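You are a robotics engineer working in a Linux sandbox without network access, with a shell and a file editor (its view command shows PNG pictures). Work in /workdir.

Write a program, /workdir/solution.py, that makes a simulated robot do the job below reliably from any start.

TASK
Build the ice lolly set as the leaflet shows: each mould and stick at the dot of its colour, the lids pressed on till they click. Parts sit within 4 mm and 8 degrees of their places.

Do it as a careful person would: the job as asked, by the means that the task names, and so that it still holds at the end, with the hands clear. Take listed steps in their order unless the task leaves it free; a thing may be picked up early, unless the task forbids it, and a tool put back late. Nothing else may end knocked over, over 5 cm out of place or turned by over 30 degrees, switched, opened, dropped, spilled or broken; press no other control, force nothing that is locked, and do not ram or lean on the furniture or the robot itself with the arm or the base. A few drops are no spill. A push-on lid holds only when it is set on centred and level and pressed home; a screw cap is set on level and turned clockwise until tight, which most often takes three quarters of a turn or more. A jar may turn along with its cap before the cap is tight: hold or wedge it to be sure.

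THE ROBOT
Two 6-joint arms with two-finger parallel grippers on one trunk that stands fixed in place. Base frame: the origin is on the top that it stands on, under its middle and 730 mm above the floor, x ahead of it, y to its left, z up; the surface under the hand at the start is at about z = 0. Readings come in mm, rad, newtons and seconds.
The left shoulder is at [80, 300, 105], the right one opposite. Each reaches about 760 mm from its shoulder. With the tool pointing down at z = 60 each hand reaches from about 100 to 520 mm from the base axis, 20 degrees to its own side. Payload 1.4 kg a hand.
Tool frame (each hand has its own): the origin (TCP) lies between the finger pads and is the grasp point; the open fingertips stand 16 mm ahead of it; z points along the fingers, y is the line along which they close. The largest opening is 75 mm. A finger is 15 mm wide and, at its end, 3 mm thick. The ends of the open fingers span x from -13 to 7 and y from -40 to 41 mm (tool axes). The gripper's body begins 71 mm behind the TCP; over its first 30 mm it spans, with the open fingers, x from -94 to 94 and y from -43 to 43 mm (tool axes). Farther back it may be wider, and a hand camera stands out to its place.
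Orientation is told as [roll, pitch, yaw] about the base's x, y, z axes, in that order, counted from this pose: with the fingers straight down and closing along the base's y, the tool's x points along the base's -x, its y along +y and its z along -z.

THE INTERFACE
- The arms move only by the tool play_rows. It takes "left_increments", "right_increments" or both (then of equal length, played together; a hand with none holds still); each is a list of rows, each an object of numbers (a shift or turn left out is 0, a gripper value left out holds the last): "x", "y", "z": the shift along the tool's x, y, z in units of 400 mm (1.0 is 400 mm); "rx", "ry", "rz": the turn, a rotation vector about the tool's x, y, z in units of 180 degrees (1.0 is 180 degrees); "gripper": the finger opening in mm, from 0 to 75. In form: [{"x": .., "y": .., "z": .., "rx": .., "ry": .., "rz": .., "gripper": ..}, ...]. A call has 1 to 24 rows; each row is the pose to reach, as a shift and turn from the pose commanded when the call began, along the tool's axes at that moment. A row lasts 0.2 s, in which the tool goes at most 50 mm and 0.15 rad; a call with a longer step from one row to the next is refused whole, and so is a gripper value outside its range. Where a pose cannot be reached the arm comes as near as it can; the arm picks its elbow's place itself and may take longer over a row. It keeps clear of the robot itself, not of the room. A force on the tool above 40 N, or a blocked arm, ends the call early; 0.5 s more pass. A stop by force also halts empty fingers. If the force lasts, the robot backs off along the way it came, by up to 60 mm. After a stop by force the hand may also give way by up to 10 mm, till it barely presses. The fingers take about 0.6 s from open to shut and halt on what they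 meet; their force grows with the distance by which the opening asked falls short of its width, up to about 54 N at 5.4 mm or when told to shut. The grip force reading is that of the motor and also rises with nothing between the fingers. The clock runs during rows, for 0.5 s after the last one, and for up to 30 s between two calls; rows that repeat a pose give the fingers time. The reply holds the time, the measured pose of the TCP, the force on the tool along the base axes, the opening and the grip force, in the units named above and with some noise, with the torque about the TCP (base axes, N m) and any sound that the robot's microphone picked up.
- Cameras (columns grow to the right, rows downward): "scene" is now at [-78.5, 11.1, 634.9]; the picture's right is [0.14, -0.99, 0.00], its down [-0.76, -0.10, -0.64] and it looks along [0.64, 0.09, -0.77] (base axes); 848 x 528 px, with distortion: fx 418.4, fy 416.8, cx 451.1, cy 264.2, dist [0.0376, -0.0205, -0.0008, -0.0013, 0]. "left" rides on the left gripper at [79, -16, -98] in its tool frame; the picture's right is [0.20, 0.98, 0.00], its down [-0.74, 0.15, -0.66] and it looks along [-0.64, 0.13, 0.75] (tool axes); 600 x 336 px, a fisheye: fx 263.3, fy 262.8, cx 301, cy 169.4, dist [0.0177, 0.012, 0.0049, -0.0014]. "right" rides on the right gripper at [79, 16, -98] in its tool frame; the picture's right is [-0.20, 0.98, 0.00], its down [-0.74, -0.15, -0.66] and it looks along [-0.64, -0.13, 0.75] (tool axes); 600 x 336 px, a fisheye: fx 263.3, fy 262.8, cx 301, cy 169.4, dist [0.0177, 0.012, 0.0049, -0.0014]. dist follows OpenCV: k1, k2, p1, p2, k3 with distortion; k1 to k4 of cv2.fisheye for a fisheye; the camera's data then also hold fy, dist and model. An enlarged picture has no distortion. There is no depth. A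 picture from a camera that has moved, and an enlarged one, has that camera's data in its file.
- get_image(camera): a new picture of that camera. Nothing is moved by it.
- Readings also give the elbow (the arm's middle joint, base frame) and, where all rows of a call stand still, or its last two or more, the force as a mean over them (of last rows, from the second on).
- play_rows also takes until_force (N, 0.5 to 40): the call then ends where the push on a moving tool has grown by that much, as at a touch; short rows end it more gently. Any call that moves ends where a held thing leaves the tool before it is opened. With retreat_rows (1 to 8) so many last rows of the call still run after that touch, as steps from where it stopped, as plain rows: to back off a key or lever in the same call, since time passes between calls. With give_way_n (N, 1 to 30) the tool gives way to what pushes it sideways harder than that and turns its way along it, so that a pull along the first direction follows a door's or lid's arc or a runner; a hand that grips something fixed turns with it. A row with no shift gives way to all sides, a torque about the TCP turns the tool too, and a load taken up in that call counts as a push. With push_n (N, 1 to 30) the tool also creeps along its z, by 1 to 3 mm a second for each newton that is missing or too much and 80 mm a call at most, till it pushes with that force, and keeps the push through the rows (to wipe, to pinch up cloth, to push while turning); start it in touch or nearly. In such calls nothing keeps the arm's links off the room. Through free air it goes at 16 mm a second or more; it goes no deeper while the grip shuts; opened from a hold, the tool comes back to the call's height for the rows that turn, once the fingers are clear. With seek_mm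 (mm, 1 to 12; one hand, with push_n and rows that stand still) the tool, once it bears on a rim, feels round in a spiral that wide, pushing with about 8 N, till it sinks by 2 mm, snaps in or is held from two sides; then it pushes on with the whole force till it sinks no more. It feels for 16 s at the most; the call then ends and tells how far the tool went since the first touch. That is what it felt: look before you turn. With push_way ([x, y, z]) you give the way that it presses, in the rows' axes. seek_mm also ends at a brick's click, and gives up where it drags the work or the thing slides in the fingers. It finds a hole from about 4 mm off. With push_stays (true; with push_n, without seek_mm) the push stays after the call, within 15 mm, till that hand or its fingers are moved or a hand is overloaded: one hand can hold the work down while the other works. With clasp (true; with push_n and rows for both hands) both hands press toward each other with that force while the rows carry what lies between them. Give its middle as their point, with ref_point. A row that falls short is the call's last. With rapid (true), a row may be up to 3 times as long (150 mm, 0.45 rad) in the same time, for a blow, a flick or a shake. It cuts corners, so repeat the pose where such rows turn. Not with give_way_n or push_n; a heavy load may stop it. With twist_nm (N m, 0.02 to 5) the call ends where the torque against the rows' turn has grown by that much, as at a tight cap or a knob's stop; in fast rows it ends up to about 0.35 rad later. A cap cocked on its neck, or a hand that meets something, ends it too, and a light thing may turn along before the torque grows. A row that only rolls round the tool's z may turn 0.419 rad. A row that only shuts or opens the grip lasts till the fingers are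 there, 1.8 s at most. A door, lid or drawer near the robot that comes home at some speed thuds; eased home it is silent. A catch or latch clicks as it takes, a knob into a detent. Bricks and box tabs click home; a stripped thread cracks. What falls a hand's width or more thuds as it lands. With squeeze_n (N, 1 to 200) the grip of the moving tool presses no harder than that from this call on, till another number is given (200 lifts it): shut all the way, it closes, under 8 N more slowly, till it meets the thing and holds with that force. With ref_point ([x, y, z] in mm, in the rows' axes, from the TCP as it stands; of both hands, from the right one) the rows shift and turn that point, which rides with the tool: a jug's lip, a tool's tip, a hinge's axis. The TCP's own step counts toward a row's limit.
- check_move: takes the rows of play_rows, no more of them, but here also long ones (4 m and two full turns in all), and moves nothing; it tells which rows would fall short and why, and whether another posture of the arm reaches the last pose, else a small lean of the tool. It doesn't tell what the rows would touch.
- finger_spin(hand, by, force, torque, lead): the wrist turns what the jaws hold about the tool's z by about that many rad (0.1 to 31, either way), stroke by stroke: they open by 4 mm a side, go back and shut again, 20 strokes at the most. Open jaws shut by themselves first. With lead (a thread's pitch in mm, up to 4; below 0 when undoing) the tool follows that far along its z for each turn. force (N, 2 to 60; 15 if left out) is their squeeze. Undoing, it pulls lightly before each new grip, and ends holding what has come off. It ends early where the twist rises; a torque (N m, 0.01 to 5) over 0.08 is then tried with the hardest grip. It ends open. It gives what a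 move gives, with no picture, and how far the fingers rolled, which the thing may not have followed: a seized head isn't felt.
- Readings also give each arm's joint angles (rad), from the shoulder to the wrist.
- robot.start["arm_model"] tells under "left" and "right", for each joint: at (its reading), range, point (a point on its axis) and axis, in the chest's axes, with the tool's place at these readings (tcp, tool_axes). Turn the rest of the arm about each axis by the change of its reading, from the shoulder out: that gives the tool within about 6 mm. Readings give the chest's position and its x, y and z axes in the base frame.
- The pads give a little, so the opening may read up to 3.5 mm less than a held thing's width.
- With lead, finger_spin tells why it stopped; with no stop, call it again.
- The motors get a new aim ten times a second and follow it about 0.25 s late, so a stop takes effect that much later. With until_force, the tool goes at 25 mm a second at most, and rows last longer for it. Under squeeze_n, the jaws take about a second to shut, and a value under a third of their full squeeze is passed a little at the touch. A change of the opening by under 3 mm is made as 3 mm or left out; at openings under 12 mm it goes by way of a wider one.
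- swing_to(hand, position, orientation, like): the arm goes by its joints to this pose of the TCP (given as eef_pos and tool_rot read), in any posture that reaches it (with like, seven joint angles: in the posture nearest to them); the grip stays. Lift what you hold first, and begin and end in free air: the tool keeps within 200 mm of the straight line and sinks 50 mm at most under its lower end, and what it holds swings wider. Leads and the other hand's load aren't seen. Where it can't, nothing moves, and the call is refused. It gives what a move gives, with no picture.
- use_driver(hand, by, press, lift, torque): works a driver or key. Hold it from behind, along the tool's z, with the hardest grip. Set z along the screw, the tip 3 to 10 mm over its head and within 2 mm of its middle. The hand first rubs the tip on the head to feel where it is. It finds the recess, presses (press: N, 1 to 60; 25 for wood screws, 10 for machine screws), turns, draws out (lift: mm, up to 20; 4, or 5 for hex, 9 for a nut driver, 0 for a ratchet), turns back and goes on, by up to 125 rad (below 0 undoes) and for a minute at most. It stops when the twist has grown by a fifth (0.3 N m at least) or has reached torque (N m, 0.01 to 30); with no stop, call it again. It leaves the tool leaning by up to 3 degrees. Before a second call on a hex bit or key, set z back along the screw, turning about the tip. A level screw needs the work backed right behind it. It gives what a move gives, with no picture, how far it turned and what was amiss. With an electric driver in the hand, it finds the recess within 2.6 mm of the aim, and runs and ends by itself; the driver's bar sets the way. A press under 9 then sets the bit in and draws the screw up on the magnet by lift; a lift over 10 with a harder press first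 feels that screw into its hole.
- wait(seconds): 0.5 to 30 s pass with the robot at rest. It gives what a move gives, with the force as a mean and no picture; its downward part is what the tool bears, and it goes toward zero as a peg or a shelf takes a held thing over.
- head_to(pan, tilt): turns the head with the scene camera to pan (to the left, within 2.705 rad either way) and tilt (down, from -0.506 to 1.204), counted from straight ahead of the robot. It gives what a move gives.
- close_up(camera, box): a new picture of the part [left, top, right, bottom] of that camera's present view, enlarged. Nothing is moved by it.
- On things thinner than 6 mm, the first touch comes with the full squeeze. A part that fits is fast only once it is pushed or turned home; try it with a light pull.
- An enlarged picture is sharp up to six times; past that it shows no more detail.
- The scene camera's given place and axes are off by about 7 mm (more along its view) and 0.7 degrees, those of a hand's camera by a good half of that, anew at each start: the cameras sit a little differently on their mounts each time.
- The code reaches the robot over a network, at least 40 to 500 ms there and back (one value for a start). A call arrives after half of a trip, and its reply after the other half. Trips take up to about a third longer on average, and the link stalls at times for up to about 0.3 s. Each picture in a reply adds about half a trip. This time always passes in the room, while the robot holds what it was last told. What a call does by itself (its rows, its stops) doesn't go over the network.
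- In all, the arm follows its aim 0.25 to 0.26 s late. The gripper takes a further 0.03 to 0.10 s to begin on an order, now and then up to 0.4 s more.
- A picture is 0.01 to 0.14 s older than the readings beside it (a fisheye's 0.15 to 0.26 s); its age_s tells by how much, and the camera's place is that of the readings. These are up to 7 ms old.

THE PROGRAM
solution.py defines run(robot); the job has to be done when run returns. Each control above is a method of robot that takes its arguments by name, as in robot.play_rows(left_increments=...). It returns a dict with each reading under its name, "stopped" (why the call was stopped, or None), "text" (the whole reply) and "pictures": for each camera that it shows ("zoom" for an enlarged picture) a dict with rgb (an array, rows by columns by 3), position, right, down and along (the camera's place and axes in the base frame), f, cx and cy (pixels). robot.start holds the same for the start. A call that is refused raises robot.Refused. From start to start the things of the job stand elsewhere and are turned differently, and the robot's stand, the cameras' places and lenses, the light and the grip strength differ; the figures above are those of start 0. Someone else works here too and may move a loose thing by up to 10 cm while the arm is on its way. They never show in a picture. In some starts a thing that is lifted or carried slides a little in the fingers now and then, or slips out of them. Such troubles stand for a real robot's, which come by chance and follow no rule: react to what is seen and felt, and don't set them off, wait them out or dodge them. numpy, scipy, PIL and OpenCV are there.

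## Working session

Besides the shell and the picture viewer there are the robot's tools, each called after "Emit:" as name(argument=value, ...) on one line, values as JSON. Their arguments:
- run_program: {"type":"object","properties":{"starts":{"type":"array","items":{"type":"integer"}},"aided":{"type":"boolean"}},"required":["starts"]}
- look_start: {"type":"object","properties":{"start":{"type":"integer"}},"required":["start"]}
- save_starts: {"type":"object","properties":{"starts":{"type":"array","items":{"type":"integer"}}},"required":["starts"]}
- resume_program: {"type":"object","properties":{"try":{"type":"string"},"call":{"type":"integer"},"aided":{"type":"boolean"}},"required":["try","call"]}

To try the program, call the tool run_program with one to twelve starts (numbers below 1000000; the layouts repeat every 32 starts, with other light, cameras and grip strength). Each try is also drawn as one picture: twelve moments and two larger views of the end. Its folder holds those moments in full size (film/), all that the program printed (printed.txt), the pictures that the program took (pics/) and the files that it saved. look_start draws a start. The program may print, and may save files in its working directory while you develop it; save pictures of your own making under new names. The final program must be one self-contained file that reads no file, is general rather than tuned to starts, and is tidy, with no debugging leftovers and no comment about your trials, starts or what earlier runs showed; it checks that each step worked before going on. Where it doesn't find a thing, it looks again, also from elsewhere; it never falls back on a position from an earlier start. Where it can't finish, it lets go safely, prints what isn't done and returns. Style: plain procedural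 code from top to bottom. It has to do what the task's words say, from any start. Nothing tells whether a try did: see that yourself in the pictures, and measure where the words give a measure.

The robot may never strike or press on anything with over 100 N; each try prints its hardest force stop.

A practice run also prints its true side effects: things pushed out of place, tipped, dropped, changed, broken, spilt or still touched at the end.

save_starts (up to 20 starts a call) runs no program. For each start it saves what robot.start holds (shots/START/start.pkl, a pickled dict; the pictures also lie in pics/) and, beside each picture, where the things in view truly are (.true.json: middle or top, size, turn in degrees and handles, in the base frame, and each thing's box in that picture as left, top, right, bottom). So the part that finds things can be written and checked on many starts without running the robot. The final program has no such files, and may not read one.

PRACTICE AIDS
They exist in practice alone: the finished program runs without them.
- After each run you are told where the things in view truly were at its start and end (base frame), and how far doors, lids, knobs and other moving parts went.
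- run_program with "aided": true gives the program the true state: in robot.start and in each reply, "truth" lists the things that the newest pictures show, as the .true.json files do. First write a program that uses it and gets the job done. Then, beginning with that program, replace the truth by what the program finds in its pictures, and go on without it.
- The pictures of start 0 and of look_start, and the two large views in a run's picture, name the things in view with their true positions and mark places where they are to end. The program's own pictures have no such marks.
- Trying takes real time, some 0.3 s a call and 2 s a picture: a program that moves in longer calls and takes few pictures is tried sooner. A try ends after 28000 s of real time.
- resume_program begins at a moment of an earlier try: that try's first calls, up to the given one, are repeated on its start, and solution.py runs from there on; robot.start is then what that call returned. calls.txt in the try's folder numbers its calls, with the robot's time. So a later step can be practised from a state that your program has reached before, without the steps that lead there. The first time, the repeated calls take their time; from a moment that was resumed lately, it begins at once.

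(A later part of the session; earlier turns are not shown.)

```bash
cd /workdir; cat src/p1*.py src/p2*.py src/p3*.py
```

```text
"""Builds the ice lolly set: end frames, deck, moulds, lids, sticks and filler, in the leaflet's order.

Every thing has a small shape model whose edges are fitted to the pictures. The stand's base also
serves to calibrate the scene camera and both arms. Lengths are in mm, angles in rad, and a pose is
a 4 x 4 matrix in the robot's base frame.
"""
from contextlib import suppress
from itertools import product
from types import SimpleNamespace as Record

import cv2
import numpy as np
from numpy.linalg import inv, norm
from scipy.optimize import least_squares

# ---------------------------------------------------------------- poses

DEG = np.pi / 180
X, Y, Z = np.eye(3)


def pose(place=(0, 0, 0), turn=(0, 0, 0)):
    """The pose at this place, turned by this rotation vector."""
    out = np.eye(4)
    out[:3, :3] = cv2.Rodrigues(np.array(turn, float))[0]
    out[:3, 3] = place
    return out


def spin(axis, angle):
    """The turn about an axis; for many angles, many turns."""
    cross = np.zeros((4, 4))
    cross[:3, :3] = np.cross(np.eye(3), axis)
    angle = np.asarray(angle, float)[..., None, None]
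    return np.eye(4) + np.sin(angle) * cross + (1 - np.cos(angle)) * (cross @ cross)


def slide(axis, distance):
    """The shift along an axis; for many distances, many shifts."""
    return np.eye(4) + np.asarray(distance, float)[..., None, None] * (pose(axis) - np.eye(4))


def raised(T, height):
    return slide(Z, height) @ T


def turn_of(T):
    """The rotation vector of a pose."""
    return cv2.Rodrigues(np.ascontiguousarray(T[:3, :3]))[0].ravel()


def carry(T, points):
    return np.asarray(points, float) @ T[:3, :3].T + T[:3, 3]


def placed(T, balls):
    """Balls (x, y, z, radius) carried to a pose, or to each of many."""
    places = balls[:, :3] @ np.swapaxes(T[..., :3, :3], -1, -2) + T[..., None, :3, 3]
    return np.concatenate([places, np.broadcast_to(balls[:, 3:], places.shape[:-1] + (1,))], -1)


def unit(v):
    return v / (norm(v, axis=-1, keepdims=True) + 1e-12)


def nudge(frame, step):
    """The motion that shifts and turns by the six numbers of step, along the axes of frame."""
    return frame @ pose(step[:3], step[3:]) @ inv(frame)


def offset(frame, motion):
    """The six numbers of a motion along the axes of frame: the inverse of nudge."""
    local = inv(frame) @ motion @ frame
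    return np.r_[local[:3, 3], turn_of(local)]


def blend(A, B, share):
    """The pose at this share of the straight way from A to B."""
    out = A @ pose(turn=turn_of(inv(A) @ B) * share)
    out[:3, 3] = A[:3, 3] + (B[:3, 3] - A[:3, 3]) * share
    return out


def gap_between(A, B):
    """Distance and angle between two poses."""
    return norm(A[:3, 3] - B[:3, 3]), norm(turn_of(inv(A) @ B))


def heading(v):
    return np.arctan2(v[..., 1], v[..., 0])


def spread(shift, rise, tilt, yaw):
    """How far a pose may be off: sideways and up in mm, in tilt and yaw in degrees."""
    return np.array([shift, shift, rise, tilt * DEG, tilt * DEG, yaw * DEG])


# ---------------------------------------------------------------- shapes

def oblong(z, width, length, radius=0.0, at=(0, 0), steps=3):
    """A level ring of points: a rectangle with rounded corners."""
    points = []
    for k, (sx, sy) in enumerate([(1, 1), (-1, 1), (-1, -1), (1, -1)]):
        for a in (k + np.arange(steps + 1) / max(steps, 1)) * np.pi / 2:
            points.append([at[0] + sx * (width / 2 - radius) + radius * np.cos(a),
                           at[1] + sy * (length / 2 - radius) + radius * np.sin(a), z])
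    return np.array(points)


def square(z, width, length, at=(0, 0)):
    return oblong(z, width, length, 0, at, 0)


def circle(z, diameter, at=(0, 0), count=24):
    a = np.arange(count) * 2 * np.pi / count
    return np.stack([at[0] + diameter / 2 * np.cos(a), at[1] + diameter / 2 * np.sin(a), np.full(count, z)], 1)


def loft(rings, first=-Z, last=Z, caps=(True, True)):
    """A skin over rings, as edges (both ends, normals to the left and right) and triangles.

    first and last are the normals of the faces that adjoin the first and the last ring.
    """
    here = np.array(rings, float)
    onward = np.roll(here, -1, 1)
    count = here.shape[1]
    sides = unit(np.cross(onward[1:] - here[:-1], here[1:] - onward[:-1]))
    normals = np.concatenate([np.tile(first, (1, count, 1)), sides, np.tile(last, (1, count, 1))])
    edges = [np.stack([here, onward, normals[1:], normals[:-1]], 2),
             np.stack([here[:-1], here[1:], np.roll(sides, 1, 1), sides], 2)]
    faces = [np.stack([here[:-1], onward[:-1], onward[1:]], 2), np.stack([here[:-1], onward[1:], here[1:]], 2)]
    for capped, ring in zip(caps, (here[0][::-1], here[-1])):
        if capped:
            faces.append(np.stack([np.tile(ring[0], (count - 2, 1)), ring[1:-1], ring[2:]], 1))
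    return np.concatenate([e.reshape(-1, 4, 3) for e in edges]), np.concatenate([f.reshape(-1, 3, 3) for f in faces])


def boss(rings):
    """A hollow wall that stands on a level face."""
    return loft(rings, first=Z, caps=(False, False))


def block(low, high, width, length, x=0, y=0):
    return loft([square(low, width, length, (x, y)), square(high, width, length, (x, y))])


def filling(box):
    """A block that hides what lies behind it, but has no edges to look for."""
    edges, faces = block(*box)
    return edges[:0], faces


def balls_in(middle, half):
    """Balls (x, y, z, radius) that fill a box."""
    radius = half.min()
    counts = np.ceil(2 * (half - radius) / max(1.6 * radius, 9)).astype(int) + 1
    grid = np.meshgrid(*[np.linspace(radius - h, h - radius, min(n, 24)) for h, n in zip(half, counts)])
    return np.c_[np.stack(grid, -1).reshape(-1, 3) + middle, np.full(grid[0].size, max(radius, 1.3 * radius - 3.6))]


def shape(boxes, solids=None, trims=()):
    """Boxes (low, high, width, length, x, y) to keep clear of, and the skins that pictures show.

    The solids make the silhouette; the trims add detail to them.
    """
    solids = solids or [filling(box) for box in boxes]
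    boxes = np.array([(tuple(box) + (0, 0))[:6] for box in boxes], float)
    middles, halves = np.c_[boxes[:, 4:], boxes[:, :2].mean(1)], np.c_[boxes[:, 2:4], boxes[:, 1] - boxes[:, 0]] / 2
    edges, faces = (np.concatenate(column) for column in zip(*solids, *trims))
    lumps = [np.unique(skin[1].reshape(-1, 3), axis=0) for skin in solids]
    low, high = (middles - halves).min(0), (middles + halves).max(0)
    return Record(edges=edges, faces=faces, lumps=lumps, corners=np.concatenate(lumps), middle=(low + high) / 2,
                  half=(high - low) / 2, radius=norm(high - low) / 2, box_middles=middles, box_halves=halves,
                  balls=np.concatenate([balls_in(*box) for box in zip(middles, halves)]))


SEATS = [-100, -60, -20, 20, 60]     # along the base: the five moulds' rims, with the dots before them
SOCKETS = [-132, 132]
FILLER_SEAT = 102
DOT_ROW, PLATE, SHOULDER = -33, 12, 50
TRAY, RAILS, HOLDER_PITCH = 9, 21, 54


def base_shape():
    arc = np.linspace(0.05, np.pi / 2, 4)
    edge = [(2.8 * (1 - np.cos(a)), 2.8 * np.sin(a)) for a in arc]
    edge += [(PLATE - z, r) for z, r in edge[::-1]]
    rim = [(PLATE, 25.7, 42.1, 3.6), (18, 25.7, 42.1, 3.6), (18, 23.5, 39.8, 2), (16, 19.6, 36, 0.5),
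           (PLATE, 19.6, 36, 0.5)]
    socket = [(PLATE, 16.7, 64.7, 4.5), (26, 16.7, 64.7, 4.5), (26, 11.5, 59.5, 1.5), (24.5, 8.55, 56.55, 0.3),
              (PLATE, 8.55, 56.55, 0.3)]
    return shape([(0, PLATE, 296, 90), (PLATE, 18, 186, 42, -20, 0)] + [(PLATE, 26, 17, 65, x, 0) for x in SOCKETS],
                 [loft([oblong(z, 290.4 + 2 * r, 84.4 + 2 * r, r) for z, r in edge])],
                 [boss([oblong(*ring, (x, 0), 2) for ring in profile])
                  for profile, places in ((rim, SEATS), (socket, SOCKETS)) for x in places])


def deck_shape():
    holes = sorted([(x, 23.4, 41.5) for x in SEATS] + [(x, 9.5, 25.4) for x in SOCKETS] + [(FILLER_SEAT, 17.2, 17.2)])
    ends = [-143] + [x + side * width / 2 for x, width, _ in holes for side in (-1, 1)] + [143]
    boxes = [(0, 6, b - a, 56, (a + b) / 2, 0) for a, b in zip(ends[::2], ends[1::2])]
    boxes += [(0, 6, width, 28 - length / 2, x, side * (14 + length / 4))
              for x, width, length in holes for side in (-1, 1)]
    walls = [loft([square(z, width, length, (x, 0)) for z in (6, 0)], Z, -Z, (False, False))
             for x, width, length in holes]
    return shape(boxes, trims=walls + [loft([square(z, 286, 56) for z in (0, 6)], caps=(False, False))])


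def rounded(*rings):
    return loft([oblong(*ring) for ring in rings])


def turned(*rings):
    return loft([circle(*ring) for ring in rings])


SHAPES = {
    "base": base_shape(),
    "deck": deck_shape(),
    "frame": shape([(0, SHOULDER, 8, 56), (SHOULDER, 68, 8, 24)],
                   [block(0, SHOULDER, 8, 56),
                    loft([square(SHOULDER, 8, 24), square(65, 8, 24), square(68, 4.2, 20.2)], Z, caps=(False, True))]),
    "mould": shape([(0, 20, 19, 36), (20, 75, 22, 40)],
                   [rounded((0, 16, 33, 4), (44, 22, 40, 4.7), (75, 22, 40, 4.7), (75, 17.5, 35.5, 2.8),
                            (40, 17.5, 35.5, 2.8))]),
    "lid": shape([(0, 6, 17, 35), (6, 15, 28, 48)],
                 [rounded((6, 28, 48, 5), (15, 28, 48, 5), (15, 8, 16, 0.3), (13, 4.6, 12.6, 0.2), (6.5, 4.6, 12.6, 0.2)),
                  rounded((0, 15, 33, 2), (2, 17, 35, 2.5), (6, 17, 35, 2.5))]),
    "stick": shape([(0, 60, 4, 12), (60, 98, 10, 24)],
                   [rounded((0, 2, 6, 0.9), (5, 3.9, 12, 1.1), (60, 3.9, 12, 1.1)),
                    rounded((60, 10, 22, 3), (67, 10, 24, 3), (90, 10, 24, 3), (98, 8, 18, 3))]),
    "filler": shape([(0, 34, 16, 16), (34, 46, 28, 28), (46, 64, 38, 24), (46, 64, 24, 38)],
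                    [turned((0, 12.4), (12, 16), (34, 16)),
                     turned((34, 24), (52, 38), (64, 38), (64, 34), (52, 34), (38, 20))]),
    "dot": shape([(0, 0.1, 12, 12)], [loft([circle(0, 12, count=12)])]),
    # The tray of the sticks and moulds, from the middle stick's foot, and that of the deck, from the deck's.
    "stick tray": shape([(-TRAY, 0, 270, 220, 0, -5)]
                        + [(0, 35, 11.5, 19.5, HOLDER_PITCH * k, 0) for k in range(-2, 3)]
                        + [(0, 12, 27, 44, HOLDER_PITCH * k, 74) for k in range(-2, 3)]),
    "deck tray": shape([(-21, -12, 270, 180, 0, -50), (-12, 0, 10, 66, -76, 0), (-12, 0, 10, 66, 76, 0),
                        (-12, -2, 14.5, 64, 30, -96), (-12, -2, 14.5, 64, 95, -96), (-12, 15, 27, 27, -66, -97)]),
    "leaflet": shape([(0, 303, 80, 424, 40, 0)], [block(0, 300, 2, 420, 1, 0)]),
    "wall": shape([(0, 1500, 200, 3000, 100, 0)]),
    "table": shape([(-100, 0, 3000, 3000)]),
    "trunk": shape([(0, 30, 110, 110), (0, 800, 70, 70, -20, 0), (0, 150, 100, 100, 60, 300), (0, 150, 100, 100, 60, -300)]),
}


def thing(kind, colour=None, T=None):
    return Record(kind=kind, colour=colour, shape=SHAPES[kind], T=T, sunk=-1, seat=None, shifts=0, match=0, seen=0, support=0)


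def middle_of(item):
    return carry(item.T, item.shape.middle)


def corners_of(item):
    return carry(item.T, item.shape.corners)


# For each kind of part, in the leaflet's order: the ways it can rest and which of them are steady, the
# turns that leave it looking the same, the level of its foot in the stand, how deep it goes into its
# seat and into a holder, the kind that it is set into, and where it can be held (place, line of the
# fingers, width), the best first.
UPRIGHT, HALF_TURN, UPSIDE_DOWN = np.eye(4), spin(Z, np.pi), spin(Y, np.pi)
ON_FACE, ON_EDGE = spin(Y, np.pi / 2), spin(X, np.pi / 2)
KINDS = {
    "frame": Record(rests=[UPRIGHT, ON_FACE, ON_EDGE], steady=[0, 1], same=[UPRIGHT, HALF_TURN],
                    level=PLATE, depth=14, sunk=10, host=None,
                    holds=[((0, 0, 58), Y, 24), ((0, 0, 57), X, 8), ((0, 0, 42), Y, 56), ((0, 0, 42), X, 8),
                           ((0, 0, 14), Y, 56), ((0, 0, 14), X, 8)]),
    "deck": Record(rests=[UPRIGHT, ON_EDGE], steady=[0], same=[UPRIGHT, pose((0, 0, 6), X * np.pi)],
                   level=PLATE + SHOULDER, depth=18, sunk=-1, host="frame",
                   holds=[((0, 0, 3), X, 16.6), ((0, 0, 3), Y, 56), ((-50, 0, 3), Y, 56), ((50, 0, 3), Y, 56)]),
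    "mould": Record(rests=[UPRIGHT, spin(Y, 87 * DEG), spin(X, 86 * DEG), UPSIDE_DOWN], steady=[0, 1, 2, 3],
                    same=[UPRIGHT, HALF_TURN], level=PLATE, depth=56, sunk=12, host="deck",
                    holds=[((0, 0, z), line, min(width, foot + z / 7)) for z in (68, 57, 46, 35, 24, 13)
                           for line, width, foot in ((Y, 40, 33), (X, 22, 16))]),
    "lid": Record(rests=[UPRIGHT, UPSIDE_DOWN, ON_FACE], steady=[0, 1], same=[UPRIGHT, HALF_TURN],
                  level=81, depth=6, sunk=-1, host="mould",
                  holds=[((0, 0, 10.5), Y, 48), ((0, 0, 10.5), X, 28), ((0, 0, 7.5), Z, 15)]),
    "stick": Record(rests=[UPRIGHT, spin(Y, 87.5 * DEG), spin(X, 85 * DEG)], steady=[1], same=[UPRIGHT, HALF_TURN],
                    level=36, depth=60, sunk=38, host="lid",
                    holds=[((0, 0, 81), Y, 24), ((0, 0, 81), X, 10), ((0, 0, 42), Y, 12), ((0, 0, 42), X, 4)]),
    "filler": Record(rests=[UPRIGHT, spin(Y, 77 * DEG), UPSIDE_DOWN], steady=[1, 2],
                     same=list(spin(Z, np.arange(18) * 20 * DEG)), level=34, depth=34, sunk=-1, host="deck",
                     holds=[((0, 0, z), spin(Z, a)[:3, 0], width) for z, width in ((58, 38), (23, 16))
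                            for a in np.arange(6) * 30 * DEG]),
}


# ---------------------------------------------------------------- the arms

SIDE = {"left": 1, "right": -1}
FINGERS_DOWN = spin(Y, np.pi)
# Joints here: shoulder yaw, shoulder pitch, elbow, wrist pitch, wrist swing, wrist roll.
JOINT_AXES = np.array([Z, Y, Y, Y, X, Z])
JOINT_PLACES = [pose((60, 0, 105)), pose((20, 0, 0)), pose((0, 0, 264), -Y * np.pi / 2),
                pose((245, 0, 60), -Y * np.pi / 2), pose((0, 0, -74)), pose()]
TOOL_PLACE = pose((-44, 0, -166.3), Y * np.pi)
JOINT_LOW = np.array([-2.0, -1.2, 0.45, -1.535, -1.4, -2.059])
JOINT_HIGH = np.array([2.0, 2.059, 2.7, 1.535, 1.4, 2.059])
STIFFNESS = np.array([80, 80, 80, 10, 10, 10.0])                  # N m a rad
PLAY = np.array([0.14, 0.03, 0.02, 0.04, 0.08, 0.05]) * DEG       # how far a link trails its motor
SAG = np.array([0, 0.05, 0.05, 0.35, 0.5, 0]) * DEG               # its bend for each N m of weight
FRICTION = np.array([0.25, 0.2, 0.15, 0.44, 0.5, 0.36]) * DEG     # how far a motor trails its command,
DRAG = np.array([0, 0.072, 0.068, 0.1, 0.1, 0]) * DEG             # and how much farther for each N m of weight
GUARDED = np.array([(-47, 0, -48, 85), (87, 0, -111, 38), (0, 0, 0, 25.0)])     # balls round the hand
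LINK_MASSES = [(1, 1.2, (0, 0, 132)), (2, 1.0, (130, 0, 55)), (3, 0.45, (20, 0, -60)), (4, 0.4, (0, 0, -20)),
               (5, 0.6, (0, 0, -80))]


def link_poses(q, hand):
    """The poses of the six links and of the tool; q may hold many postures."""
    T, links = pose(Y * 300 * SIDE[hand]), []
    for k in range(6):
        T = T @ JOINT_PLACES[k] @ spin(JOINT_AXES[k], q[..., k])
        links.append(T)
    return np.stack(links + [T @ TOOL_PLACE], -3)


def tool_pose(q, hand):
    return link_poses(q, hand)[..., 6, :, :]


def joints_for(T, hand):
    """The joint angles that put the tool at T; out of reach, the elbow's lies beyond its range."""
    wrist = T @ inv(TOOL_PLACE)
    place = wrist[..., :3, 3] - JOINT_PLACES[0][:3, 3] - Y * 300 * SIDE[hand]
    yaw = heading(place)
    M = spin(Z, -yaw) @ wrist
    pitch = np.arctan2(M[..., 0, 2], M[..., 2, 2])
    out, up = norm(place[..., :2], axis=-1) - 20 + 74 * np.sin(pitch), place[..., 2] + 74 * np.cos(pitch)
    forearm = np.hypot(245, 60)
    cosine = (out ** 2 + up ** 2 - 264 ** 2 - forearm ** 2) / (2 * 264 * forearm)
    bend = np.arccos(np.clip(cosine, -1, 1))
    shoulder = np.arctan2(out, up) - np.arctan2(forearm * np.sin(bend), 264 + forearm * np.cos(bend))
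    elbow = bend + np.arctan2(60, 245) - np.maximum(cosine - 1, 0)
    return np.stack([yaw, shoulder, elbow, (pitch - shoulder - elbow) % (2 * np.pi) - np.pi,
                     np.arcsin(np.clip(-M[..., 1, 2], -1, 1)), np.arctan2(M[..., 1, 0], M[..., 1, 1])], -1)


def joint_room(q):
    """How far the joints are from their nearest end."""
    return np.minimum(q - JOINT_LOW, JOINT_HIGH - q).min(-1)


def body_room(q):
    """How far the hand is from where the robot halts it, short of its own shoulder and upper arm."""
    links, gaps = link_poses(q, "left"), []
    for k, low, high, radius in ((0, -105, -26, 66), (1, 0, 264, 30)):
        balls = placed(inv(links[..., k, :, :]) @ links[..., 6, :, :], GUARDED)
        balls[..., 2] -= np.clip(balls[..., 2], low, high)
        gaps.append((norm(balls[..., :3], axis=-1) - balls[..., 3] - radius).min(-1))
    return np.minimum(*gaps)


def room_at(q):
    """How far the arm can go on from this posture, in rad."""
    return np.minimum(joint_room(q), body_room(q) / 150)


def joint_torques(links, point, force):
    """The torques (N m) that a force at a point gives about the six joints."""
    axes = np.einsum("jab,jb->ja", links[:6, :3, :3], JOINT_AXES)
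    return (np.cross(point - links[:6, :3, 3], force) * axes).sum(1) / 1000


def weight_torques(q, hand):
    links = link_poses(q, hand)
    return sum(joint_torques(links, carry(links[k], at), -9.81 * mass * Z) * (np.arange(6) <= k)
               for k, mass, at in LINK_MASSES)


def sag_at(q, hand):
    return SAG * weight_torques(q, hand)


def link_angles(arm, T):
    """The angles at which the links truly stand when the tool is at T."""
    return joints_for(inv(arm.fix) @ T, arm.hand)


def motor_angles(arm, angles):
    """The readings at which the links stand at these angles, apart from the joints' play."""
    return angles - arm.zero - sag_at(angles, arm.hand)


def note_tool(arm, read):
    """Takes in a reading of the tool's pose, and works out where the arm truly is."""
    q = joints_for(read, arm.hand)
    arm.trail = np.clip(arm.trail - (q - arm.q), -PLAY, PLAY)
    arm.q = q
    arm.angles = q + arm.zero + arm.trail + sag_at(q, arm.hand)
    arm.T = arm.fix @ tool_pose(arm.angles, arm.hand)
    if arm.held is not None:
        arm.held.T = arm.T @ arm.grasp


def read_tool(reply, hand):
    roll, pitch, yaw = reply[hand + "_tool_rot"]
    return pose(reply[hand + "_eef_pos"], Z * yaw) @ spin(Y, pitch) @ spin(X, roll) @ FINGERS_DOWN


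def camera_pose(picture):
    u, _, v = np.linalg.svd(np.array([picture["right"], picture["down"], picture["along"]]).T)
    out = pose(picture["position"])
    out[:3, :3] = u @ v
    return out


def new_arm(start, hand):
    read = read_tool(start, hand)
    q, mount = joints_for(read, hand), inv(read) @ camera_pose(start["pictures"][hand])
    return Record(hand=hand, q=q, angles=q, command=q, T=read, opening=start[hand + "_opening"], zero=np.zeros(6),
                  trail=np.zeros(6), bias=np.zeros(6), stand=np.eye(4), fix=np.eye(4), told_mount=mount, mount=mount,
                  doubt=30, astray=False, held=None, grasp=None, width=0)


def leaning(place, yaw, tilt):
    """The tool at a place, its fingers leaning by tilt toward the heading yaw, the camera behind."""
    return pose(place, Z * yaw) @ spin(Y, -tilt) @ FINGERS_DOWN


def finger_shape(side):
    """A wedge whose pad lies at y = 0. Its sections: z, how far back it reaches along x, its thickness."""
    sections = [(-70, -96, 26), (-50, -96, 24), (-40, -66, 19), (-26, -46, 13), (-12, -31, 7), (-3, -22, 5),
                (5, -14, 4), (11, -8, 3.5), (16, -3, 3)]
    boxes = [(low[0], high[0], 7 - (low[1] + high[1]) / 2, low[2], 3.5 + (low[1] + high[1]) / 4, side * low[2] / 2)
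             for low, high in zip(sections, sections[1:])]
    rings = [square(z, 9 - back, thick + 1, ((7 + back) / 2, side * thick / 2)) for z, back, thick in sections]
    return shape(boxes, [loft(rings)])


for _side in (1, -1):
    SHAPES["finger", _side] = finger_shape(_side)
    SHAPES["palm", _side] = shape([(-89, -63, 102, 86, -44, 0), (-109, -85, 24, 32, -82, 0), (-200, -88, 60, 60, -43, 0),
                                   (-126, -110, 100, 16, 30, -10 * _side), (-127, -95, 31, 31, 87, -17 * _side)])
SHAPES["wrist"] = shape([(-106, -40, 130, 64, 34, 0), (-45, 35, 76, 85)])
SHAPES["forearm"] = shape([(20, 100, 300, 80, 120, 0)])
SHAPES["upper arm"] = shape([(0, 300, 66, 86)])


def hand_parts(arm, tool, opening):
    fingers = [thing(("finger", side), T=tool @ slide(Y, side * opening / 2)) for side in (1, -1)]
    return fingers + [thing(("palm", SIDE[arm.hand]), T=tool)]


def arm_parts(arm, links, opening):
    """The arm's parts as things, from the fingers up; links may hold many postures."""
    limbs = [thing(kind, T=links[..., k, :, :]) for k, kind in ((3, "wrist"), (2, "forearm"), (1, "upper arm"))]
    return hand_parts(arm, links[..., 6, :, :], opening) + limbs


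def parts_now(arm):
    return arm_parts(arm, arm.fix @ link_poses(arm.angles, arm.hand), arm.opening)
```

```bash
cd /workdir; cat src/p4*.py
```

```text
# ---------------------------------------------------------------- pictures

# For each colour: the middle and half width of its hues, and its least and greatest saturation.
COLOURS = {"red": (4, 12, 0.58, 2), "orange": (28.5, 8.5, 0.68, 2), "yellow": (47, 9.5, 0.62, 2),
           "green": (97, 30, 0.42, 2), "purple": (275, 27, 0.33, 2), "blue": (215, 14, 0.38, 2),
           "pink": (337, 22, 0.22, 0.7)}
LOLLIES = ["purple", "yellow", "red", "orange", "green"]


def likeness(image, colour, pale=False):
    """For each pixel, from 0 to 1, how much it is of this colour; with pale, also where gloss washes it out."""
    hue, saturation, value = np.moveaxis(cv2.cvtColor(image, cv2.COLOR_RGB2HSV), -1, 0)
    if colour == "white" and pale:
        return np.clip((0.38 - saturation) / 0.15, 0, 1) * np.clip(value / 0.15 - 1, 0, 1)
    if colour == "white":
        return np.clip((0.28 - saturation) / 0.18, 0, 1) * np.clip(value - 0.05, 0, 1)
    middle, width, least, most = COLOURS[colour]
    off = np.abs((hue - middle + 180) % 360 - 180)
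    rich = saturation / (least + 0.15) if pale else (saturation - least) / 0.1 + 0.5
    return (np.clip((width - off) / (6 if pale else 3) + 0.5 + 0.3 * pale, 0, 1) * np.clip(rich, 0, 1)
            * np.clip((most - saturation) / 0.1 + 0.5, 0, 1) * np.clip((value - 0.03) / 0.05, 0, 1))


def project(view, points):
    """The pixels of points that are given in the camera's axes."""
    lens, k = view.lens, view.lens.get("dist")
    if lens.get("model") == "fisheye":
        out = np.hypot(points[..., 0], points[..., 1]) + 1e-9
        angle = np.minimum(np.arctan2(out, points[..., 2]), 1.8)
        scale = angle * np.polyval(np.r_[k[::-1], 1], angle ** 2) / out
        x, y = points[..., 0] * scale, points[..., 1] * scale
    else:
        depth = np.maximum(points[..., 2], 1.0)
        x, y = points[..., 0] / depth, points[..., 1] / depth
        if k is not None:
            r2 = np.minimum(x * x + y * y, 2.5)
            scale = 1 + k[0] * r2 + k[1] * r2 ** 2 + k[4] * r2 ** 3
            x, y = (x * scale + 2 * k[2] * x * y + k[3] * (r2 + 2 * x * x),
                    y * scale + 2 * k[3] * x * y + k[2] * (r2 + 2 * y * y))
    return np.stack([lens["f"] * x + lens["cx"], lens.get("fy", lens["f"]) * y + lens["cy"]], -1)


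def pixels(view, points):
    return project(view, carry(inv(view.T), points))


def in_picture(view, uv, border=4):
    rows, columns = view.image.shape[:2]
    return (uv >= border).all(-1) & (uv[..., 0] < columns - border) & (uv[..., 1] < rows - border)


def colours_at(view, uv):
    uv = uv.astype(np.float32)
    return cv2.remap(view.image, uv[..., 0], uv[..., 1], cv2.INTER_LINEAR, borderMode=cv2.BORDER_REPLICATE)


def sight_line(view, uv):
    """The direction in which the camera sees a pixel, or each of many."""
    flat = np.zeros(np.shape(uv))
    for _ in range(8):
        angle = norm(flat, axis=-1, keepdims=True) * (view.lens.get("model") == "fisheye")
        ray = np.concatenate([flat * np.sinc(angle / np.pi), np.cos(angle)], -1)
        flat = flat + (uv - project(view, ray)) / view.lens["f"]
    return unit(ray) @ view.T[:3, :3].T


def at_height(view, uv, z):
    ray = sight_line(view, uv)
    return view.T[:3, 3] + ray * (z - view.T[2, 3]) / np.minimum(ray[..., 2:], -0.05)


def pixels_per_mm(view, point):
    return view.lens["f"] / norm(point - view.T[:3, 3])


def new_view(job, camera, picture):
    """A picture with its colour cast taken out, and where its camera truly was."""
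    image = cv2.GaussianBlur(picture["rgb"].astype(np.float32), (0, 0), 0.8)
    if camera not in job.white:
        darkest = image.min(2)
        job.white[camera] = image[darkest > np.percentile(darkest, 97)].mean(0)
    view = Record(camera=camera, lens={k: v for k, v in picture.items() if k != "rgb"}, image=image / job.white[camera])
    if camera == "scene":
        view.T = job.scene_T = camera_pose(picture) @ job.scene_mount
    else:
        arm = job.arms[camera]
        note_tool(arm, camera_pose(picture) @ inv(arm.told_mount))
        view.T = arm.T @ arm.mount
    view.robot = [part for arm in job.arms.values() for part in parts_now(arm)[:3 if arm.hand == camera else 6]]
    job.lenses.setdefault(camera, view)
    return view


def wide_view(job, camera):
    return new_view(job, camera, job.robot.get_image(camera=camera)["pictures"][camera])


def close_view(job, camera, points, border=6):
    """An enlarged picture of the part of the camera's view that holds these points."""
    whole = job.lenses[camera]
    T = job.scene_T if camera == "scene" else job.arms[camera].T @ job.arms[camera].mount
    uv = project(whole, carry(inv(T), points))
    size = np.array(whole.image.shape[1::-1])
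    low, high = np.clip(uv.min(0) - border, 0, size), np.clip(uv.max(0) + border, 0, size)
    half = np.maximum((high - low) / 2, size / 11 if camera == "scene" else 36)
    middle = np.clip((low + high) / 2, half, size - half)
    box = [int(round(v)) for v in (*(middle - half), *(middle + half))]
    return new_view(job, camera, job.robot.close_up(camera=camera, box=box)["pictures"]["zoom"])


# ---------------------------------------------------------------- fitting shapes to pictures

def behind(view, points, things, slack=0.3):
    """Which points (in the camera's axes) lie behind one of the things."""
    out = np.zeros(len(points), bool)
    far = norm(points, axis=1)
    rays = (points / far[:, None]).astype(np.float32)
    to_camera = inv(view.T)
    for item in things:
        M = to_camera @ item.T
        middle = carry(M, item.shape.middle)
        along = rays @ middle
        near = np.flatnonzero(~out & (middle @ middle - along ** 2 < item.shape.radius ** 2)
                              & (far > along - item.shape.radius))
        if len(near):
            a, b, c = np.moveaxis(carry(M, item.shape.faces), 1, 0)
            planes = np.array([np.cross(a, b), np.cross(b, c), np.cross(c, a)])
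            volume = (planes[0] * c).sum(1)
            facing = volume < -1e-6
            sides = rays[near] @ planes[:, facing].transpose(0, 2, 1).astype(np.float32)
            inside = (sides <= 0).all(0) & (sides.sum(0) * (far[near, None] - slack) < volume[facing])
            out[near] = inside.any(1)
    return out


def edge_points(view, item, scene, spacing):
    """Points along the edges of the item that this view shows, with their normals in the picture.

    At a border (1) the item's colour ends along the normal, or begins (-1).
    """
    M = inv(view.T) @ item.T
    edges = item.shape.edges
    start, end = carry(M, edges[:, 0]), carry(M, edges[:, 1])
    left, right = edges[:, 2] @ M[:3, :3].T, edges[:, 3] @ M[:3, :3].T
    left_seen, right_seen = (left * start).sum(1) < 0, (right * start).sum(1) < 0
    convex = (np.cross(left, right) * (end - start)).sum(1) > -1e-6
    outline = (left_seen != right_seen) & convex
    crease = left_seen & right_seen & ((left * right).sum(1) < 0.8)
    length = np.minimum(norm(project(view, end) - project(view, start), axis=1), 1500)
    count = np.where((outline | crease) & (start[:, 2] > 15) & (end[:, 2] > 15), length / spacing + 0.6, 0).astype(int)
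    k = np.repeat(np.arange(len(edges)), count)
    share = (np.arange(len(k)) - np.repeat(np.cumsum(count) - count, count) + 0.5) / count[k]
    points = start[k] + (end - start)[k] * share[:, None]
    keep = in_picture(view, project(view, points)) & (carry(inv(M), points)[:, 2] > item.sunk)
    points, k = points[keep], k[keep]
    keep = ~behind(view, points + 0.05 * (left + right)[k], [item] + [s for s in scene if s is not item] + view.robot)
    points, k = points[keep], k[keep]
    uv = project(view, points)
    way = unit(end - start)[k] * np.where(left_seen[k], 1, -1)[:, None]
    along = unit(project(view, points + 0.01 * way) - uv)
    normal = np.stack([-along[:, 1], along[:, 0]], 1)
    slope = np.stack([((project(view, points + 0.01 * axis) - uv) * normal).sum(1) for axis in (X, Y, Z)], 1) / 0.01
    beyond = 20 * (points + 2.5 * slope / (slope ** 2).sum(1, keepdims=True))
    alike = behind(view, beyond, [item] + [s for s in scene if s.colour == item.colour and s is not item])
    outline, lighter = outline[k] & ~alike, np.where(crease[k], (right - left)[k] @ view.T[2, :3], 0)
    border = outline * 1.0
    if item.colour == "white":     # only its upper faces look white
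        upper = np.where(left_seen[:, None], left, right)[k] @ view.T[2, :3] > 0.3
        border = border * upper - np.sign(lighter) * (np.abs(lighter) > 0.7) * convex[k]
    return Record(points=carry(view.T, points), uv=uv, along=along, normal=normal, slope=slope @ view.T[:3, :3].T,
                  outline=outline, lighter=lighter, border=border)


def seek_edges(view, found, colour, reach, rough):
    """For each edge point: how far along its normal the picture shows that edge, and how surely."""
    steps = np.arange(-int(2.5 * reach) - 6, int(2.5 * reach) + 7)
    across = found.uv[:, None] + steps[:, None] * found.normal[:, None]
    line = sum(colours_at(view, across + side * found.along[:, None]) for side in (-1.5, 0, 1.5)) / 3
    white = colour == "white"
    own = likeness(line, colour, pale=not (white and rough))
    inner, outer = (own[:, :-6] + own[:, 1:-5]) / 2, (own[:, 6:] + own[:, 5:-1]) / 2
    ending = (inner - outer) * found.border[:, None]
    if rough:
        change = np.maximum(ending, 0) + 0.3 * (own[:, 2:-4] - own[:, 4:-2]) * found.border[:, None]
        sure = np.clip(2.5 * ending - 0.3, 0, 1)
    else:
        step = line[:, 4:-2] - line[:, 2:-4]
        change = norm(step, axis=2)
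        wrong_way = step.sum(2) * found.lighter[:, None] * (np.abs(found.lighter[:, None]) > 0.25) < 0
        within = np.minimum(inner, outer) * np.where(wrong_way, 0.3 if white else 0.2, 0.7)
        bounding = inner * (1 - 0.45 * outer) if white else np.clip(0.28 + 1.5 * (inner - outer), 0, 1)
        fitting = np.where(found.outline[:, None], bounding, within)
        sure = fitting * np.clip(change / (norm(line[:, 3:-3], axis=2) + 0.15) / 0.07 - 0.25, 0, 1)
    before, here, after = change[:, :-2], change[:, 1:-1], change[:, 2:]
    place = steps[4:-4] + np.clip(0.5 * (before - after) / np.minimum(before - 2 * here + after, -1e-9), -1, 1)
    sure = sure[:, 1:-1] * ((here > before) & (here >= after))
    best = (sure * np.sqrt(np.abs(here)) * np.exp(-0.5 * (place / reach) ** 2)).argmax(1)
    rows = np.arange(len(best))
    return place[rows, best], sure[rows, best]


def freedom(members, frame, doubt):
    """Things and views that may move as one, along the axes of frame, by about doubt."""
    return Record(members=members, frame=frame.copy(), doubt=np.array(doubt, float), moved=np.zeros(6))


def fit(views, targets, freedoms, scene, reaches=(2, 1.2, 0.7, 0.4, 0.3), rough=()):
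    """Moves the freedoms' members till the targets' edges lie on those of the views.

    Each round looks as far as its reach (mm); the rough rounds come first and go by colour alone.
    Each target gets the length of its outline in view (seen), the share of it that was found (match),
    and the length of all its edges found less that of the outline missed (support).
    """
    # Besides, the outlines in each view may all lie a little too far in or out.
    weight = np.concatenate([f.doubt for f in freedoms] + [np.full(len(views), 0.4)]) ** -2
    for number, reach in enumerate(tuple(rough) + tuple(reaches)):
        rows, tally = [(np.zeros((0, len(weight))),) + (np.zeros(0),) * 5], []
        for view in views:
            for item in targets:
                scale = pixels_per_mm(view, middle_of(item))
                spacing = np.clip(scale * item.shape.radius / 16, 3, 9) * (1.5 if number < len(rough) else 1)
                found = edge_points(view, item, scene, spacing)
                if len(found.uv) < 4:
                    continue
                window = np.clip(reach * scale, 1.0, 60)
                miss, sure = seek_edges(view, found, item.colour, window, number < len(rough))
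                slopes = []
                for f in freedoms:
                    sign = any(m is item for m in f.members) - any(m is view for m in f.members)
                    lever = np.cross(found.points - f.frame[:3, 3], found.slope)
                    slopes += [sign * found.slope @ f.frame[:3, :3], sign * lever @ f.frame[:3, :3]]
                slopes += [found.border[:, None] * (other is view) for other in views]
                noise = (0.4 ** 2 + (0.08 * scale) ** 2 + (0.4 * window) ** 2) * 20 / spacing
                rows.append((np.hstack(slopes), miss, sure, *np.outer([noise, window, 0.8 + 0.3 * scale], miss * 0 + 1)))
                tally.append((item, found.outline | (found.border != 0), spacing / scale))
        slopes, miss, sure, noise, window, tolerance = (np.concatenate(column) for column in zip(*rows))
        moved, step = np.concatenate([f.moved for f in freedoms] + [np.zeros(len(views))]), np.zeros(len(weight))
        for _ in range(5):
            trust = sure / noise / (1 + ((miss - slopes @ step) / window) ** 2) ** 2
            knowledge = slopes.T @ (slopes * trust[:, None])
            step = np.linalg.solve(knowledge + np.diag(weight), slopes.T @ (trust * miss) - weight * moved)
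        for k, f in enumerate(freedoms):
            f.moved = f.moved + step[6 * k:6 * k + 6]
            motion = nudge(f.frame, step[6 * k:6 * k + 6])
            f.frame = motion @ f.frame
            for member in f.members:
                member.T = motion @ member.T
    hit, first = (np.abs(miss - slopes @ step) < tolerance) * np.clip(5 * sure - 0.75, 0, 1), 0
    for item in targets:
        item.match = item.seen = item.support = 0.0
    for item, outline, length in tally:
        own, first = hit[first:first + len(outline)], first + len(outline)
        item.match += length * (outline * own).sum()
        item.seen += length * outline.sum()
        item.support += length * (own.sum() - (outline * (1 - own)).sum())
    for item in targets:
        item.match /= max(item.seen, 10)
```

```bash
cd /workdir; cat src/p5*.py
```

```text
# ---------------------------------------------------------------- finding things

WANTED = ({"blue": ["deck", "frame", "frame"]} | {colour: ["mould", "stick"] for colour in LOLLIES}
          | {"pink": ["filler"], "white": ["lid"] * 5})


def loose_parts(job):
    return [item for item in job.parts if item.seat is None]


def forget(job, item):
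    job.parts = [other for other in job.parts if other is not item]


def everything(job):
    return job.fixtures + [job.base] + job.parts


def outlines(view, item):
    """The convex pieces of the item's silhouette."""
    lumps = [carry(inv(view.T) @ item.T, lump) for lump in item.shape.lumps]
    return [cv2.convexHull(project(view, lump).astype(np.float32))[:, 0] for lump in lumps if lump[:, 2].min() > 10]


def painted(pieces, size, scale=1.0, corner=0):
    canvas = np.zeros(size, np.uint8)
    for piece in pieces:
        cv2.fillConvexPoly(canvas, np.int32(16 * np.clip((piece + 0.5) * scale - 0.5 - corner, -9999, 9999)), 1, shift=4)
    return canvas


def covered(view, things, size, scale=1.0):
    return painted([piece for item in things for piece in outlines(view, item)], size, scale)


def evidence(view, colour, known, place, grain=1.6):
    """A map with pixels of about grain mm: 1 where the colour shows and no known thing explains it,
    -1 where it does not show, 0 where something may hide it. Also the map's scale."""
    scale = min(1.0, 1 / (grain * pixels_per_mm(view, place)))
    image = cv2.resize(view.image, None, fx=scale, fy=scale, interpolation=cv2.INTER_AREA)
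    own = likeness(image, colour)
    if colour == "white":
        window = np.ones((int(45 * scale * pixels_per_mm(view, place)) | 1,) * 2)
        own = np.clip((own - np.maximum(cv2.morphologyEx(own, cv2.MORPH_OPEN, window), 0.4)) / 0.25, 0, 1)
    hidden = covered(view, [item for item in known if item.colour] + view.robot, own.shape, scale)
    alike = [item for item in known if item.colour == colour] + view.robot * (colour == "white")
    explained = cv2.dilate(covered(view, alike, own.shape, scale), np.ones((3, 3)))
    other = np.max([likeness(image, name) for name in COLOURS if name != colour], 0)
    against = (1 - own) * (1 - np.maximum(0.9 * hidden, 0.6 * other))
    return ((own - against) * (1 - explained)).astype(np.float32), scale


def blobs(view, mask, height, least, most=np.inf):
    """The mask's patches of a fitting area (mm2), the largest first: each as its middle and corners at this height."""
    _, _, stats, middles = cv2.connectedComponentsWithStats(mask.astype(np.uint8))
    found = []
    for (left, top, width, rows, area), middle in zip(stats[1:], middles[1:]):
        if area >= 4:
            points = at_height(view, np.vstack([middle, (left, top) + np.mgrid[:2, :2].reshape(2, 4).T * (width, rows)]), height)
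            found.append((area / pixels_per_mm(view, points[0]) ** 2, points))
    return [points for area, points in sorted(found, key=lambda pair: -pair[0]) if least < area < most]


def dots_in(view):
    """The colours and places of small patches that have white all round them."""
    spots = [(colour, points[0]) for colour in LOLLIES
             for points in blobs(view, likeness(view.image, colour, pale=True) > 0.42, PLATE, 8, 260)]
    return [(colour, place) for colour, place in spots
            if likeness(colours_at(view, pixels(view, circle(PLATE, 19, place))[None]), "white", pale=True).mean() > 0.75]


def row_of_dots(view):
    """The colours and places of five dots in an even row, or None."""
    spots = dots_in(view)
    places = np.array([place for _, place in spots]).reshape(-1, 3)
    rows = []
    for first, last in zip(*np.nonzero(np.abs(norm(places[:, None] - places, axis=2) - 160) < 35)):
        gaps = norm(np.linspace(places[first], places[last], 5)[:, None] - places, axis=2)
        colours = [spots[k][0] for k in gaps.argmin(1)]
        if len(set(colours)) == 5 and gaps.min(1).max() < 5:
            rows.append((gaps.min(1).max(), colours, places[gaps.argmin(1)]))
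    return min(rows, key=lambda row: row[0])[1:] if rows else None


def base_under(places):
    """The pose of the base whose dots, from the first seat to the last, lie at these places."""
    T = pose(places.mean(0), Z * heading(places[-1] - places[0]))
    return T @ pose((-np.mean(SEATS), -DOT_ROW, -PLATE))


def dots_on(base, colours):
    return [thing("dot", colour, base.T @ pose((x, DOT_ROW, PLATE + 0.1))) for colour, x in zip(colours, SEATS)]


def base_by_dots(job, view):
    """The pose of the base by three or more of its dots, or None."""
    spots = [(job.dots.index(colour), place) for colour, place in dots_in(view)]
    trials = []
    for a, first in spots:
        for b, last in spots:
            if b - a >= 2 and abs(norm(last - first) / (SEATS[b] - SEATS[a]) - 1) < 0.25:
                row = first + np.outer(np.arange(5) - a, last - first) / (b - a)
                found = {k for k, place in spots if norm(row[k] - place) < 4}
                distance, angle = gap_between(base_under(row), job.base.T)
                if len(found) >= 3 and distance < 150 and angle < 1:
                    trials.append((len(found) - distance / 100, base_under(row)))
    return max(trials, key=lambda trial: trial[0])[1] if trials else None


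def find_base(job):
    """Finds the base and the order of its dots; as it lies level on the table, it puts the scene camera right."""
    wide = wide_view(job, "scene")
    found = row_of_dots(wide)
    if found is None:
        return False
    view = close_view(job, "scene", carry(base_under(found[1]), square(0, 345, 170, (-20, DOT_ROW))))
    told, trials = view.T, []
    for way in (1, -1):
        base, view.T = thing("base", "white", base_under(found[1][::way])), told
        marks = dots_on(base, found[0][::way])
        fit([view], [base] + marks, [freedom([base] + marks, base.T, spread(20, 0.01, 0.002, 3)),
                                     freedom([view], told, spread(5, 6, 0.5, 0.5))], [], (3, 2, 1.5, 1, 0.7, 0.4, 0.3))
        trials.append((base.support, found[0][::way], base, view.T))
    _, job.dots, job.base, job.scene_T = max(trials, key=lambda trial: trial[0])
    job.scene_mount = job.scene_mount @ inv(told) @ job.scene_T
    return job.base.match > 0.4


def find_room(job, view):
    """The walls and the leaflet, from the line along which the table's wood ends."""
    hue, saturation, _ = np.moveaxis(cv2.cvtColor(view.image, cv2.COLOR_RGB2HSV), -1, 0)
    wood = ((np.abs(hue - 25) < 22) & (saturation > 0.24)).astype(np.uint8)
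    wood = cv2.morphologyEx(wood, cv2.MORPH_OPEN, np.ones((9, 5)))
    columns = np.flatnonzero(wood.any(0))
    rows = wood.argmax(0)[columns]
    free = covered(view, view.robot, wood.shape)[rows, columns] == 0
    feet = at_height(view, np.c_[columns, rows - 0.5][free], 0)
    feet = rest = feet[norm(feet, axis=1) < 1100]
    ways = spin(Z, np.arange(-120, 120, 0.25) * DEG)[:, :3, 0]
    while len(rest) > 40:
        votes = np.array([np.bincount((np.clip(rest @ way, 0, 1200) / 3).astype(int), minlength=401) for way in ways])
        votes = (votes[:, 1:] + votes[:, :-1])[:, 100:]
        k, step = np.unravel_index(votes.argmax(), votes.shape)
        if votes.max() < 30:
            break
        beyond = rest @ ways[k] - 3 * (step + 101)
        line, rest = rest[np.abs(beyond) <= 3.01], rest[np.abs(beyond) > 12]
        T = pose(line.mean(0), Z * heading(ways[k]))
        if (carry(inv(T), feet)[:, 0] > 60).sum() < 25:
            job.room.append(thing("wall", T=T))
        else:
            middle = np.percentile(carry(inv(T), line)[:, 1], (3, 97)).mean()
            leaflet = thing("leaflet", "white", T @ pose(Y * middle, Y * 30 * DEG))
            fit([view], [leaflet], [freedom([leaflet], T, (2, 30, 1, 0.003, 0.1, 0.01))], [], (4, 2), (25, 15, 8))
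            if leaflet.match > 0.3:
                job.fixtures.append(leaflet)


def bring_down(view, item, level):
    """Slides the item along the camera's line of sight till it stands at this level."""
    ray = unit(middle_of(item) - view.T[:3, 3])
    item.T = pose(ray * (level - corners_of(item)[:, 2].min()) / min(ray[2], -0.3)) @ item.T


def level_under(job, item):
    """The height of the table, or of the tray, under the item."""
    for tray in job.fixtures:
        off = carry(inv(tray.T), middle_of(item)) - tray.shape.middle
        if tray.kind.endswith("tray") and (np.abs(off) < tray.shape.half)[:2].all():
            return tray.T[2, 3] if tray.kind.startswith(item.kind) else TRAY
    return 0


def lean_of(item):
    """The turn that would bring the item to the nearest of the ways in which it can rest."""
    ups = np.array([(rest @ same)[2, :3] for rest in KINDS[item.kind].rests for same in KINDS[item.kind].same])
    return np.cross(item.T[:3, :3] @ ups[(ups @ item.T[2, :3]).argmax()], Z)


def levelled(item):
    return nudge(upright_frame(item), np.r_[0, 0, 0, lean_of(item)]) @ item.T


def put_at_rest(job, item):
    """A loose part that very nearly rests in one of its usual ways is taken to do so exactly."""
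    if norm(lean_of(item)) < 7 * DEG and abs(corners_of(item)[:, 2].min() - level_under(job, item)) < 5:
        item.T = levelled(item)
        item.T = raised(item.T, level_under(job, item) - corners_of(item)[:, 2].min())


def put_on_its_level(job, view, item):
    """Sets an item that lies low on a tray if the line of sight meets one, else on the table."""
    if corners_of(item)[:, 2].min() < 34:
        bring_down(view, item, TRAY)
        bring_down(view, item, level_under(job, item))
        put_at_rest(job, item)


def find_stick_tray(job):
    """This tray lies where two or more sticks in its holders show it to be."""
    sticks = [item for item in loose_parts(job) if item.kind == "stick" and item.T[2, 2] > 0.95]
    feet, trials = np.array([middle_of(stick) for stick in sticks]), []
    for a, b in np.ndindex(len(feet), len(feet)):
        for k in range(-2, 3) if feet[b, 0] - feet[a, 0] > 40 else ():
            T = pose((*feet[a, :2], TRAY), Z * heading(feet[b] - feet[a])) @ pose(X * HOLDER_PITCH * k)
            holders = carry(T, np.outer(np.arange(-2, 3) * HOLDER_PITCH, X))
            misfit = np.minimum(norm((holders[:, None] - feet)[..., :2], axis=2).min(0), 10).sum()
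            trials.append((misfit + sum(norm(tray.T - T) / 30 for tray in job.fixtures if tray.kind == "stick tray"), T))
    if trials:
        tray = thing("stick tray", T=min(trials, key=lambda trial: trial[0])[1])
        job.fixtures = [item for item in job.fixtures if item.kind != "stick tray"] + [tray]
        for stick in sticks:
            stick.T = pose(middle_of(stick) * (1, 1, 0) + Z * TRAY, turn_of(tray.T))


def find_trays(job, view):
    """Puts the trays where the things on them show them to be, and these things on their level."""
    for item in job.parts:
        if item.kind == "stick" and item.T[2, 2] > 0.95:
            bring_down(view, item, TRAY)
        if item.kind == "deck":
            bring_down(view, item, RAILS)
            yaw = (heading(item.T[:3, 0]) + np.pi / 2) % np.pi - np.pi / 2
            job.fixtures.append(thing("deck tray", T=pose((*middle_of(item)[:2], RAILS), Z * yaw)))
    find_stick_tray(job)
    for item in job.parts:
        put_on_its_level(job, view, item)


def resting(kind, colour, rest, yaw, place):
    """A thing that rests this way on a level face, its middle above this place."""
    item = thing(kind, colour, spin(Z, yaw) @ rest)
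    item.T = pose(place - (*middle_of(item)[:2], corners_of(item)[:, 2].min())) @ item.T
    item.sunk = KINDS[kind].sunk if rest[2, 2] > 0.999 else -1
    return item


def guesses(view, colour, kinds, known, place, floor, leans):
    """Things of these kinds that might rest or lean near the place, each where its silhouette explains most."""
    weights, scale = evidence(view, colour, known, place)
    weights = np.pad(weights, 30)
    found = []
    for kind in kinds:
        for rest in [lean @ rest for lean in leans for rest in KINDS[kind].rests]:
            trials = []
            for yaw in np.linspace(0, 2 * np.pi, 96 if kind == "deck" else 24, endpoint=False):
                item = resting(kind, colour, rest, yaw, Z * floor)
                height = middle_of(item)[2]
                item.T = pose(at_height(view, pixels(view, place), height) - Z * height) @ item.T
                pieces = outlines(view, item)
                if not pieces:
                    continue
                corner = np.floor(np.vstack(pieces).min(0) * scale) - 1
                size = np.int32(np.vstack(pieces).max(0) * scale - corner)[::-1] + 2
                if (size > weights.shape).any():
                    continue
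                scores = cv2.matchTemplate(weights, np.float32(painted(pieces, size, scale, corner)), cv2.TM_CCORR)
                _, score, _, best = cv2.minMaxLoc(scores)
                moved = pixels(view, middle_of(item)) + (best - corner - 30) / scale
                item.T = pose(at_height(view, moved, height) - middle_of(item)) @ item.T
                trials.append((score, item))
            trials.sort(key=lambda trial: -trial[0])
            for score, item in trials:
                if not any(alike_poses(kind, item.T, other.T, 12, 22 * DEG) for _, other in found if other.kind == kind):
                    found.append((score, item))
    found.sort(key=lambda trial: -trial[0])
    return [item for score, item in found[:8] if score > max(0.7 * found[0][0], 25)]


def alike_poses(kind, A, B, distance, angle):
    """Whether a thing of this kind would look much the same at both poses."""
    middle, same = SHAPES[kind].middle, np.array(KINDS[kind].same)
    cosine = (np.einsum("ab,kab->k", (inv(B) @ A)[:3, :3], same[:, :3, :3]).max() - 1) / 2
    return norm(carry(A, middle) - carry(B, middle)) < distance and cosine > np.cos(angle)


def nearest_pose(item, T):
    """Of the poses in which the item looks as at T, the one that is least turned from its own."""
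    return min(T @ KINDS[item.kind].same, key=lambda other: gap_between(other, item.T)[1])


def upright_frame(item):
    return pose(middle_of(item))


def colour_share(view, item, scene):
    """How much of the item's body shows its colour, where the view shows enough of it to tell."""
    points = carry(inv(view.T), balls_of(item)[item.shape.balls[:, 2] > item.sunk, :3])
    uv = project(view, points)
    uv = uv[in_picture(view, uv) & ~behind(view, points, [other for other in scene + view.robot if other is not item])]
    return likeness(colours_at(view, uv[None]), item.colour, pale=True).mean() if len(uv) > len(points) / 2 else 0.9


def surely_seen(item):
    return item.match > 0.83 or item.support > 6 * item.shape.radius


def identify(job, view, colour, kinds, place, surely=False):
    """The thing of one of these kinds that the view shows near the place, or None. Most likely it rests level."""
    known, found = everything(job), []
    leans = [spin(axis, angle * DEG) for axis in (X, Y) for angle in (-16, 16)]
    for floor, ways, tilt in [(5, [UPRIGHT], 3), (5, leans, 15), (60, [UPRIGHT], 20)][:1 if surely else 3]:
        trials = guesses(view, colour, kinds, known, place, floor, ways)
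        for item in trials:
            fit([view], [item], [freedom([item], upright_frame(item), spread(15, 8 + tilt, tilt, 12))], known,
                (2, 1.2, 0.7, 0.4), (8, 5, 3))
        for best in sorted(trials, key=lambda item: -item.support)[:2]:
            level = thing(best.kind, colour, levelled(best))
            level.sunk = best.sunk
            fit([view], [level], [freedom([level], upright_frame(level), spread(6, 6, 1, 5))], known, (3, 2, 1.2, 0.7, 0.4))
            found += [item for item in (best, level) if (surely_seen(item) if surely else item.match > 0.65)
                      and item.seen > 1.8 * item.shape.radius and corners_of(item)[:, 2].min() > -20]
        if not trials or any(surely_seen(item) or tilt > 10 for item in found):
            break
    return max(found, default=None, key=lambda item: item.support * colour_share(view, item, known) ** 4
               * (1.25 if norm(lean_of(item)) < 5 * DEG else 1))


def missing(job, colour):
    kinds = list(WANTED[colour])
    for item in job.parts:
        if item.colour == colour:
            kinds.remove(item.kind)
    return kinds


def forget_the_gone(job):
    """Forgets each loose part whose colour no longer shows where it lay."""
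    view = wide_view(job, "scene")
    for item in loose_parts(job):
        if colour_share(view, item, everything(job)) < 0.3:
            forget(job, item)


def on_table(job, place):
    """Whether the place is within the arms' reach and this side of the walls and the leaflet."""
    solid = [item for item in job.room + job.fixtures if item.kind in ("wall", "leaflet")]
    return norm(np.abs(place[:2]) - (60, 300)) < 750 and clearance(np.r_[place, 0][None], solid) > -25


def survey(job, camera):
    """Looks for the parts that are not yet known: first for the plain ones, as these hide others."""
    wide, zooms = wide_view(job, camera), []
    middle = at_height(wide, np.array(wide.image.shape[1::-1]) / 2, 0)
    for surely, colour in product((True, False, False), WANTED):
        tried = []
        while missing(job, colour):
            weights, _ = evidence(wide, colour, everything(job), middle, grain=0.01)
            patches = [points for points in blobs(wide, weights > 0.3, 25, 90, 30000) if on_table(job, points[0])
                       and all(norm(points[0] - place) > 10 for place in tried)]
            if not patches or len(tried) > 5:
                break
            place = patches[0][0]
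            around = patches[0][1:] + 22 * unit(patches[0][1:] - place)
            view = next((zoom for zoom in zooms if in_picture(zoom, pixels(zoom, around)).all()), None)
            if view is None:
                view = close_view(job, camera, around)
                zooms.append(view)
            item = identify(job, view, colour, sorted(set(missing(job, colour))), place, surely)
            if item is None:
                tried.append(place)
            else:
                put_on_its_level(job, view, item)
                job.parts.append(item)
```

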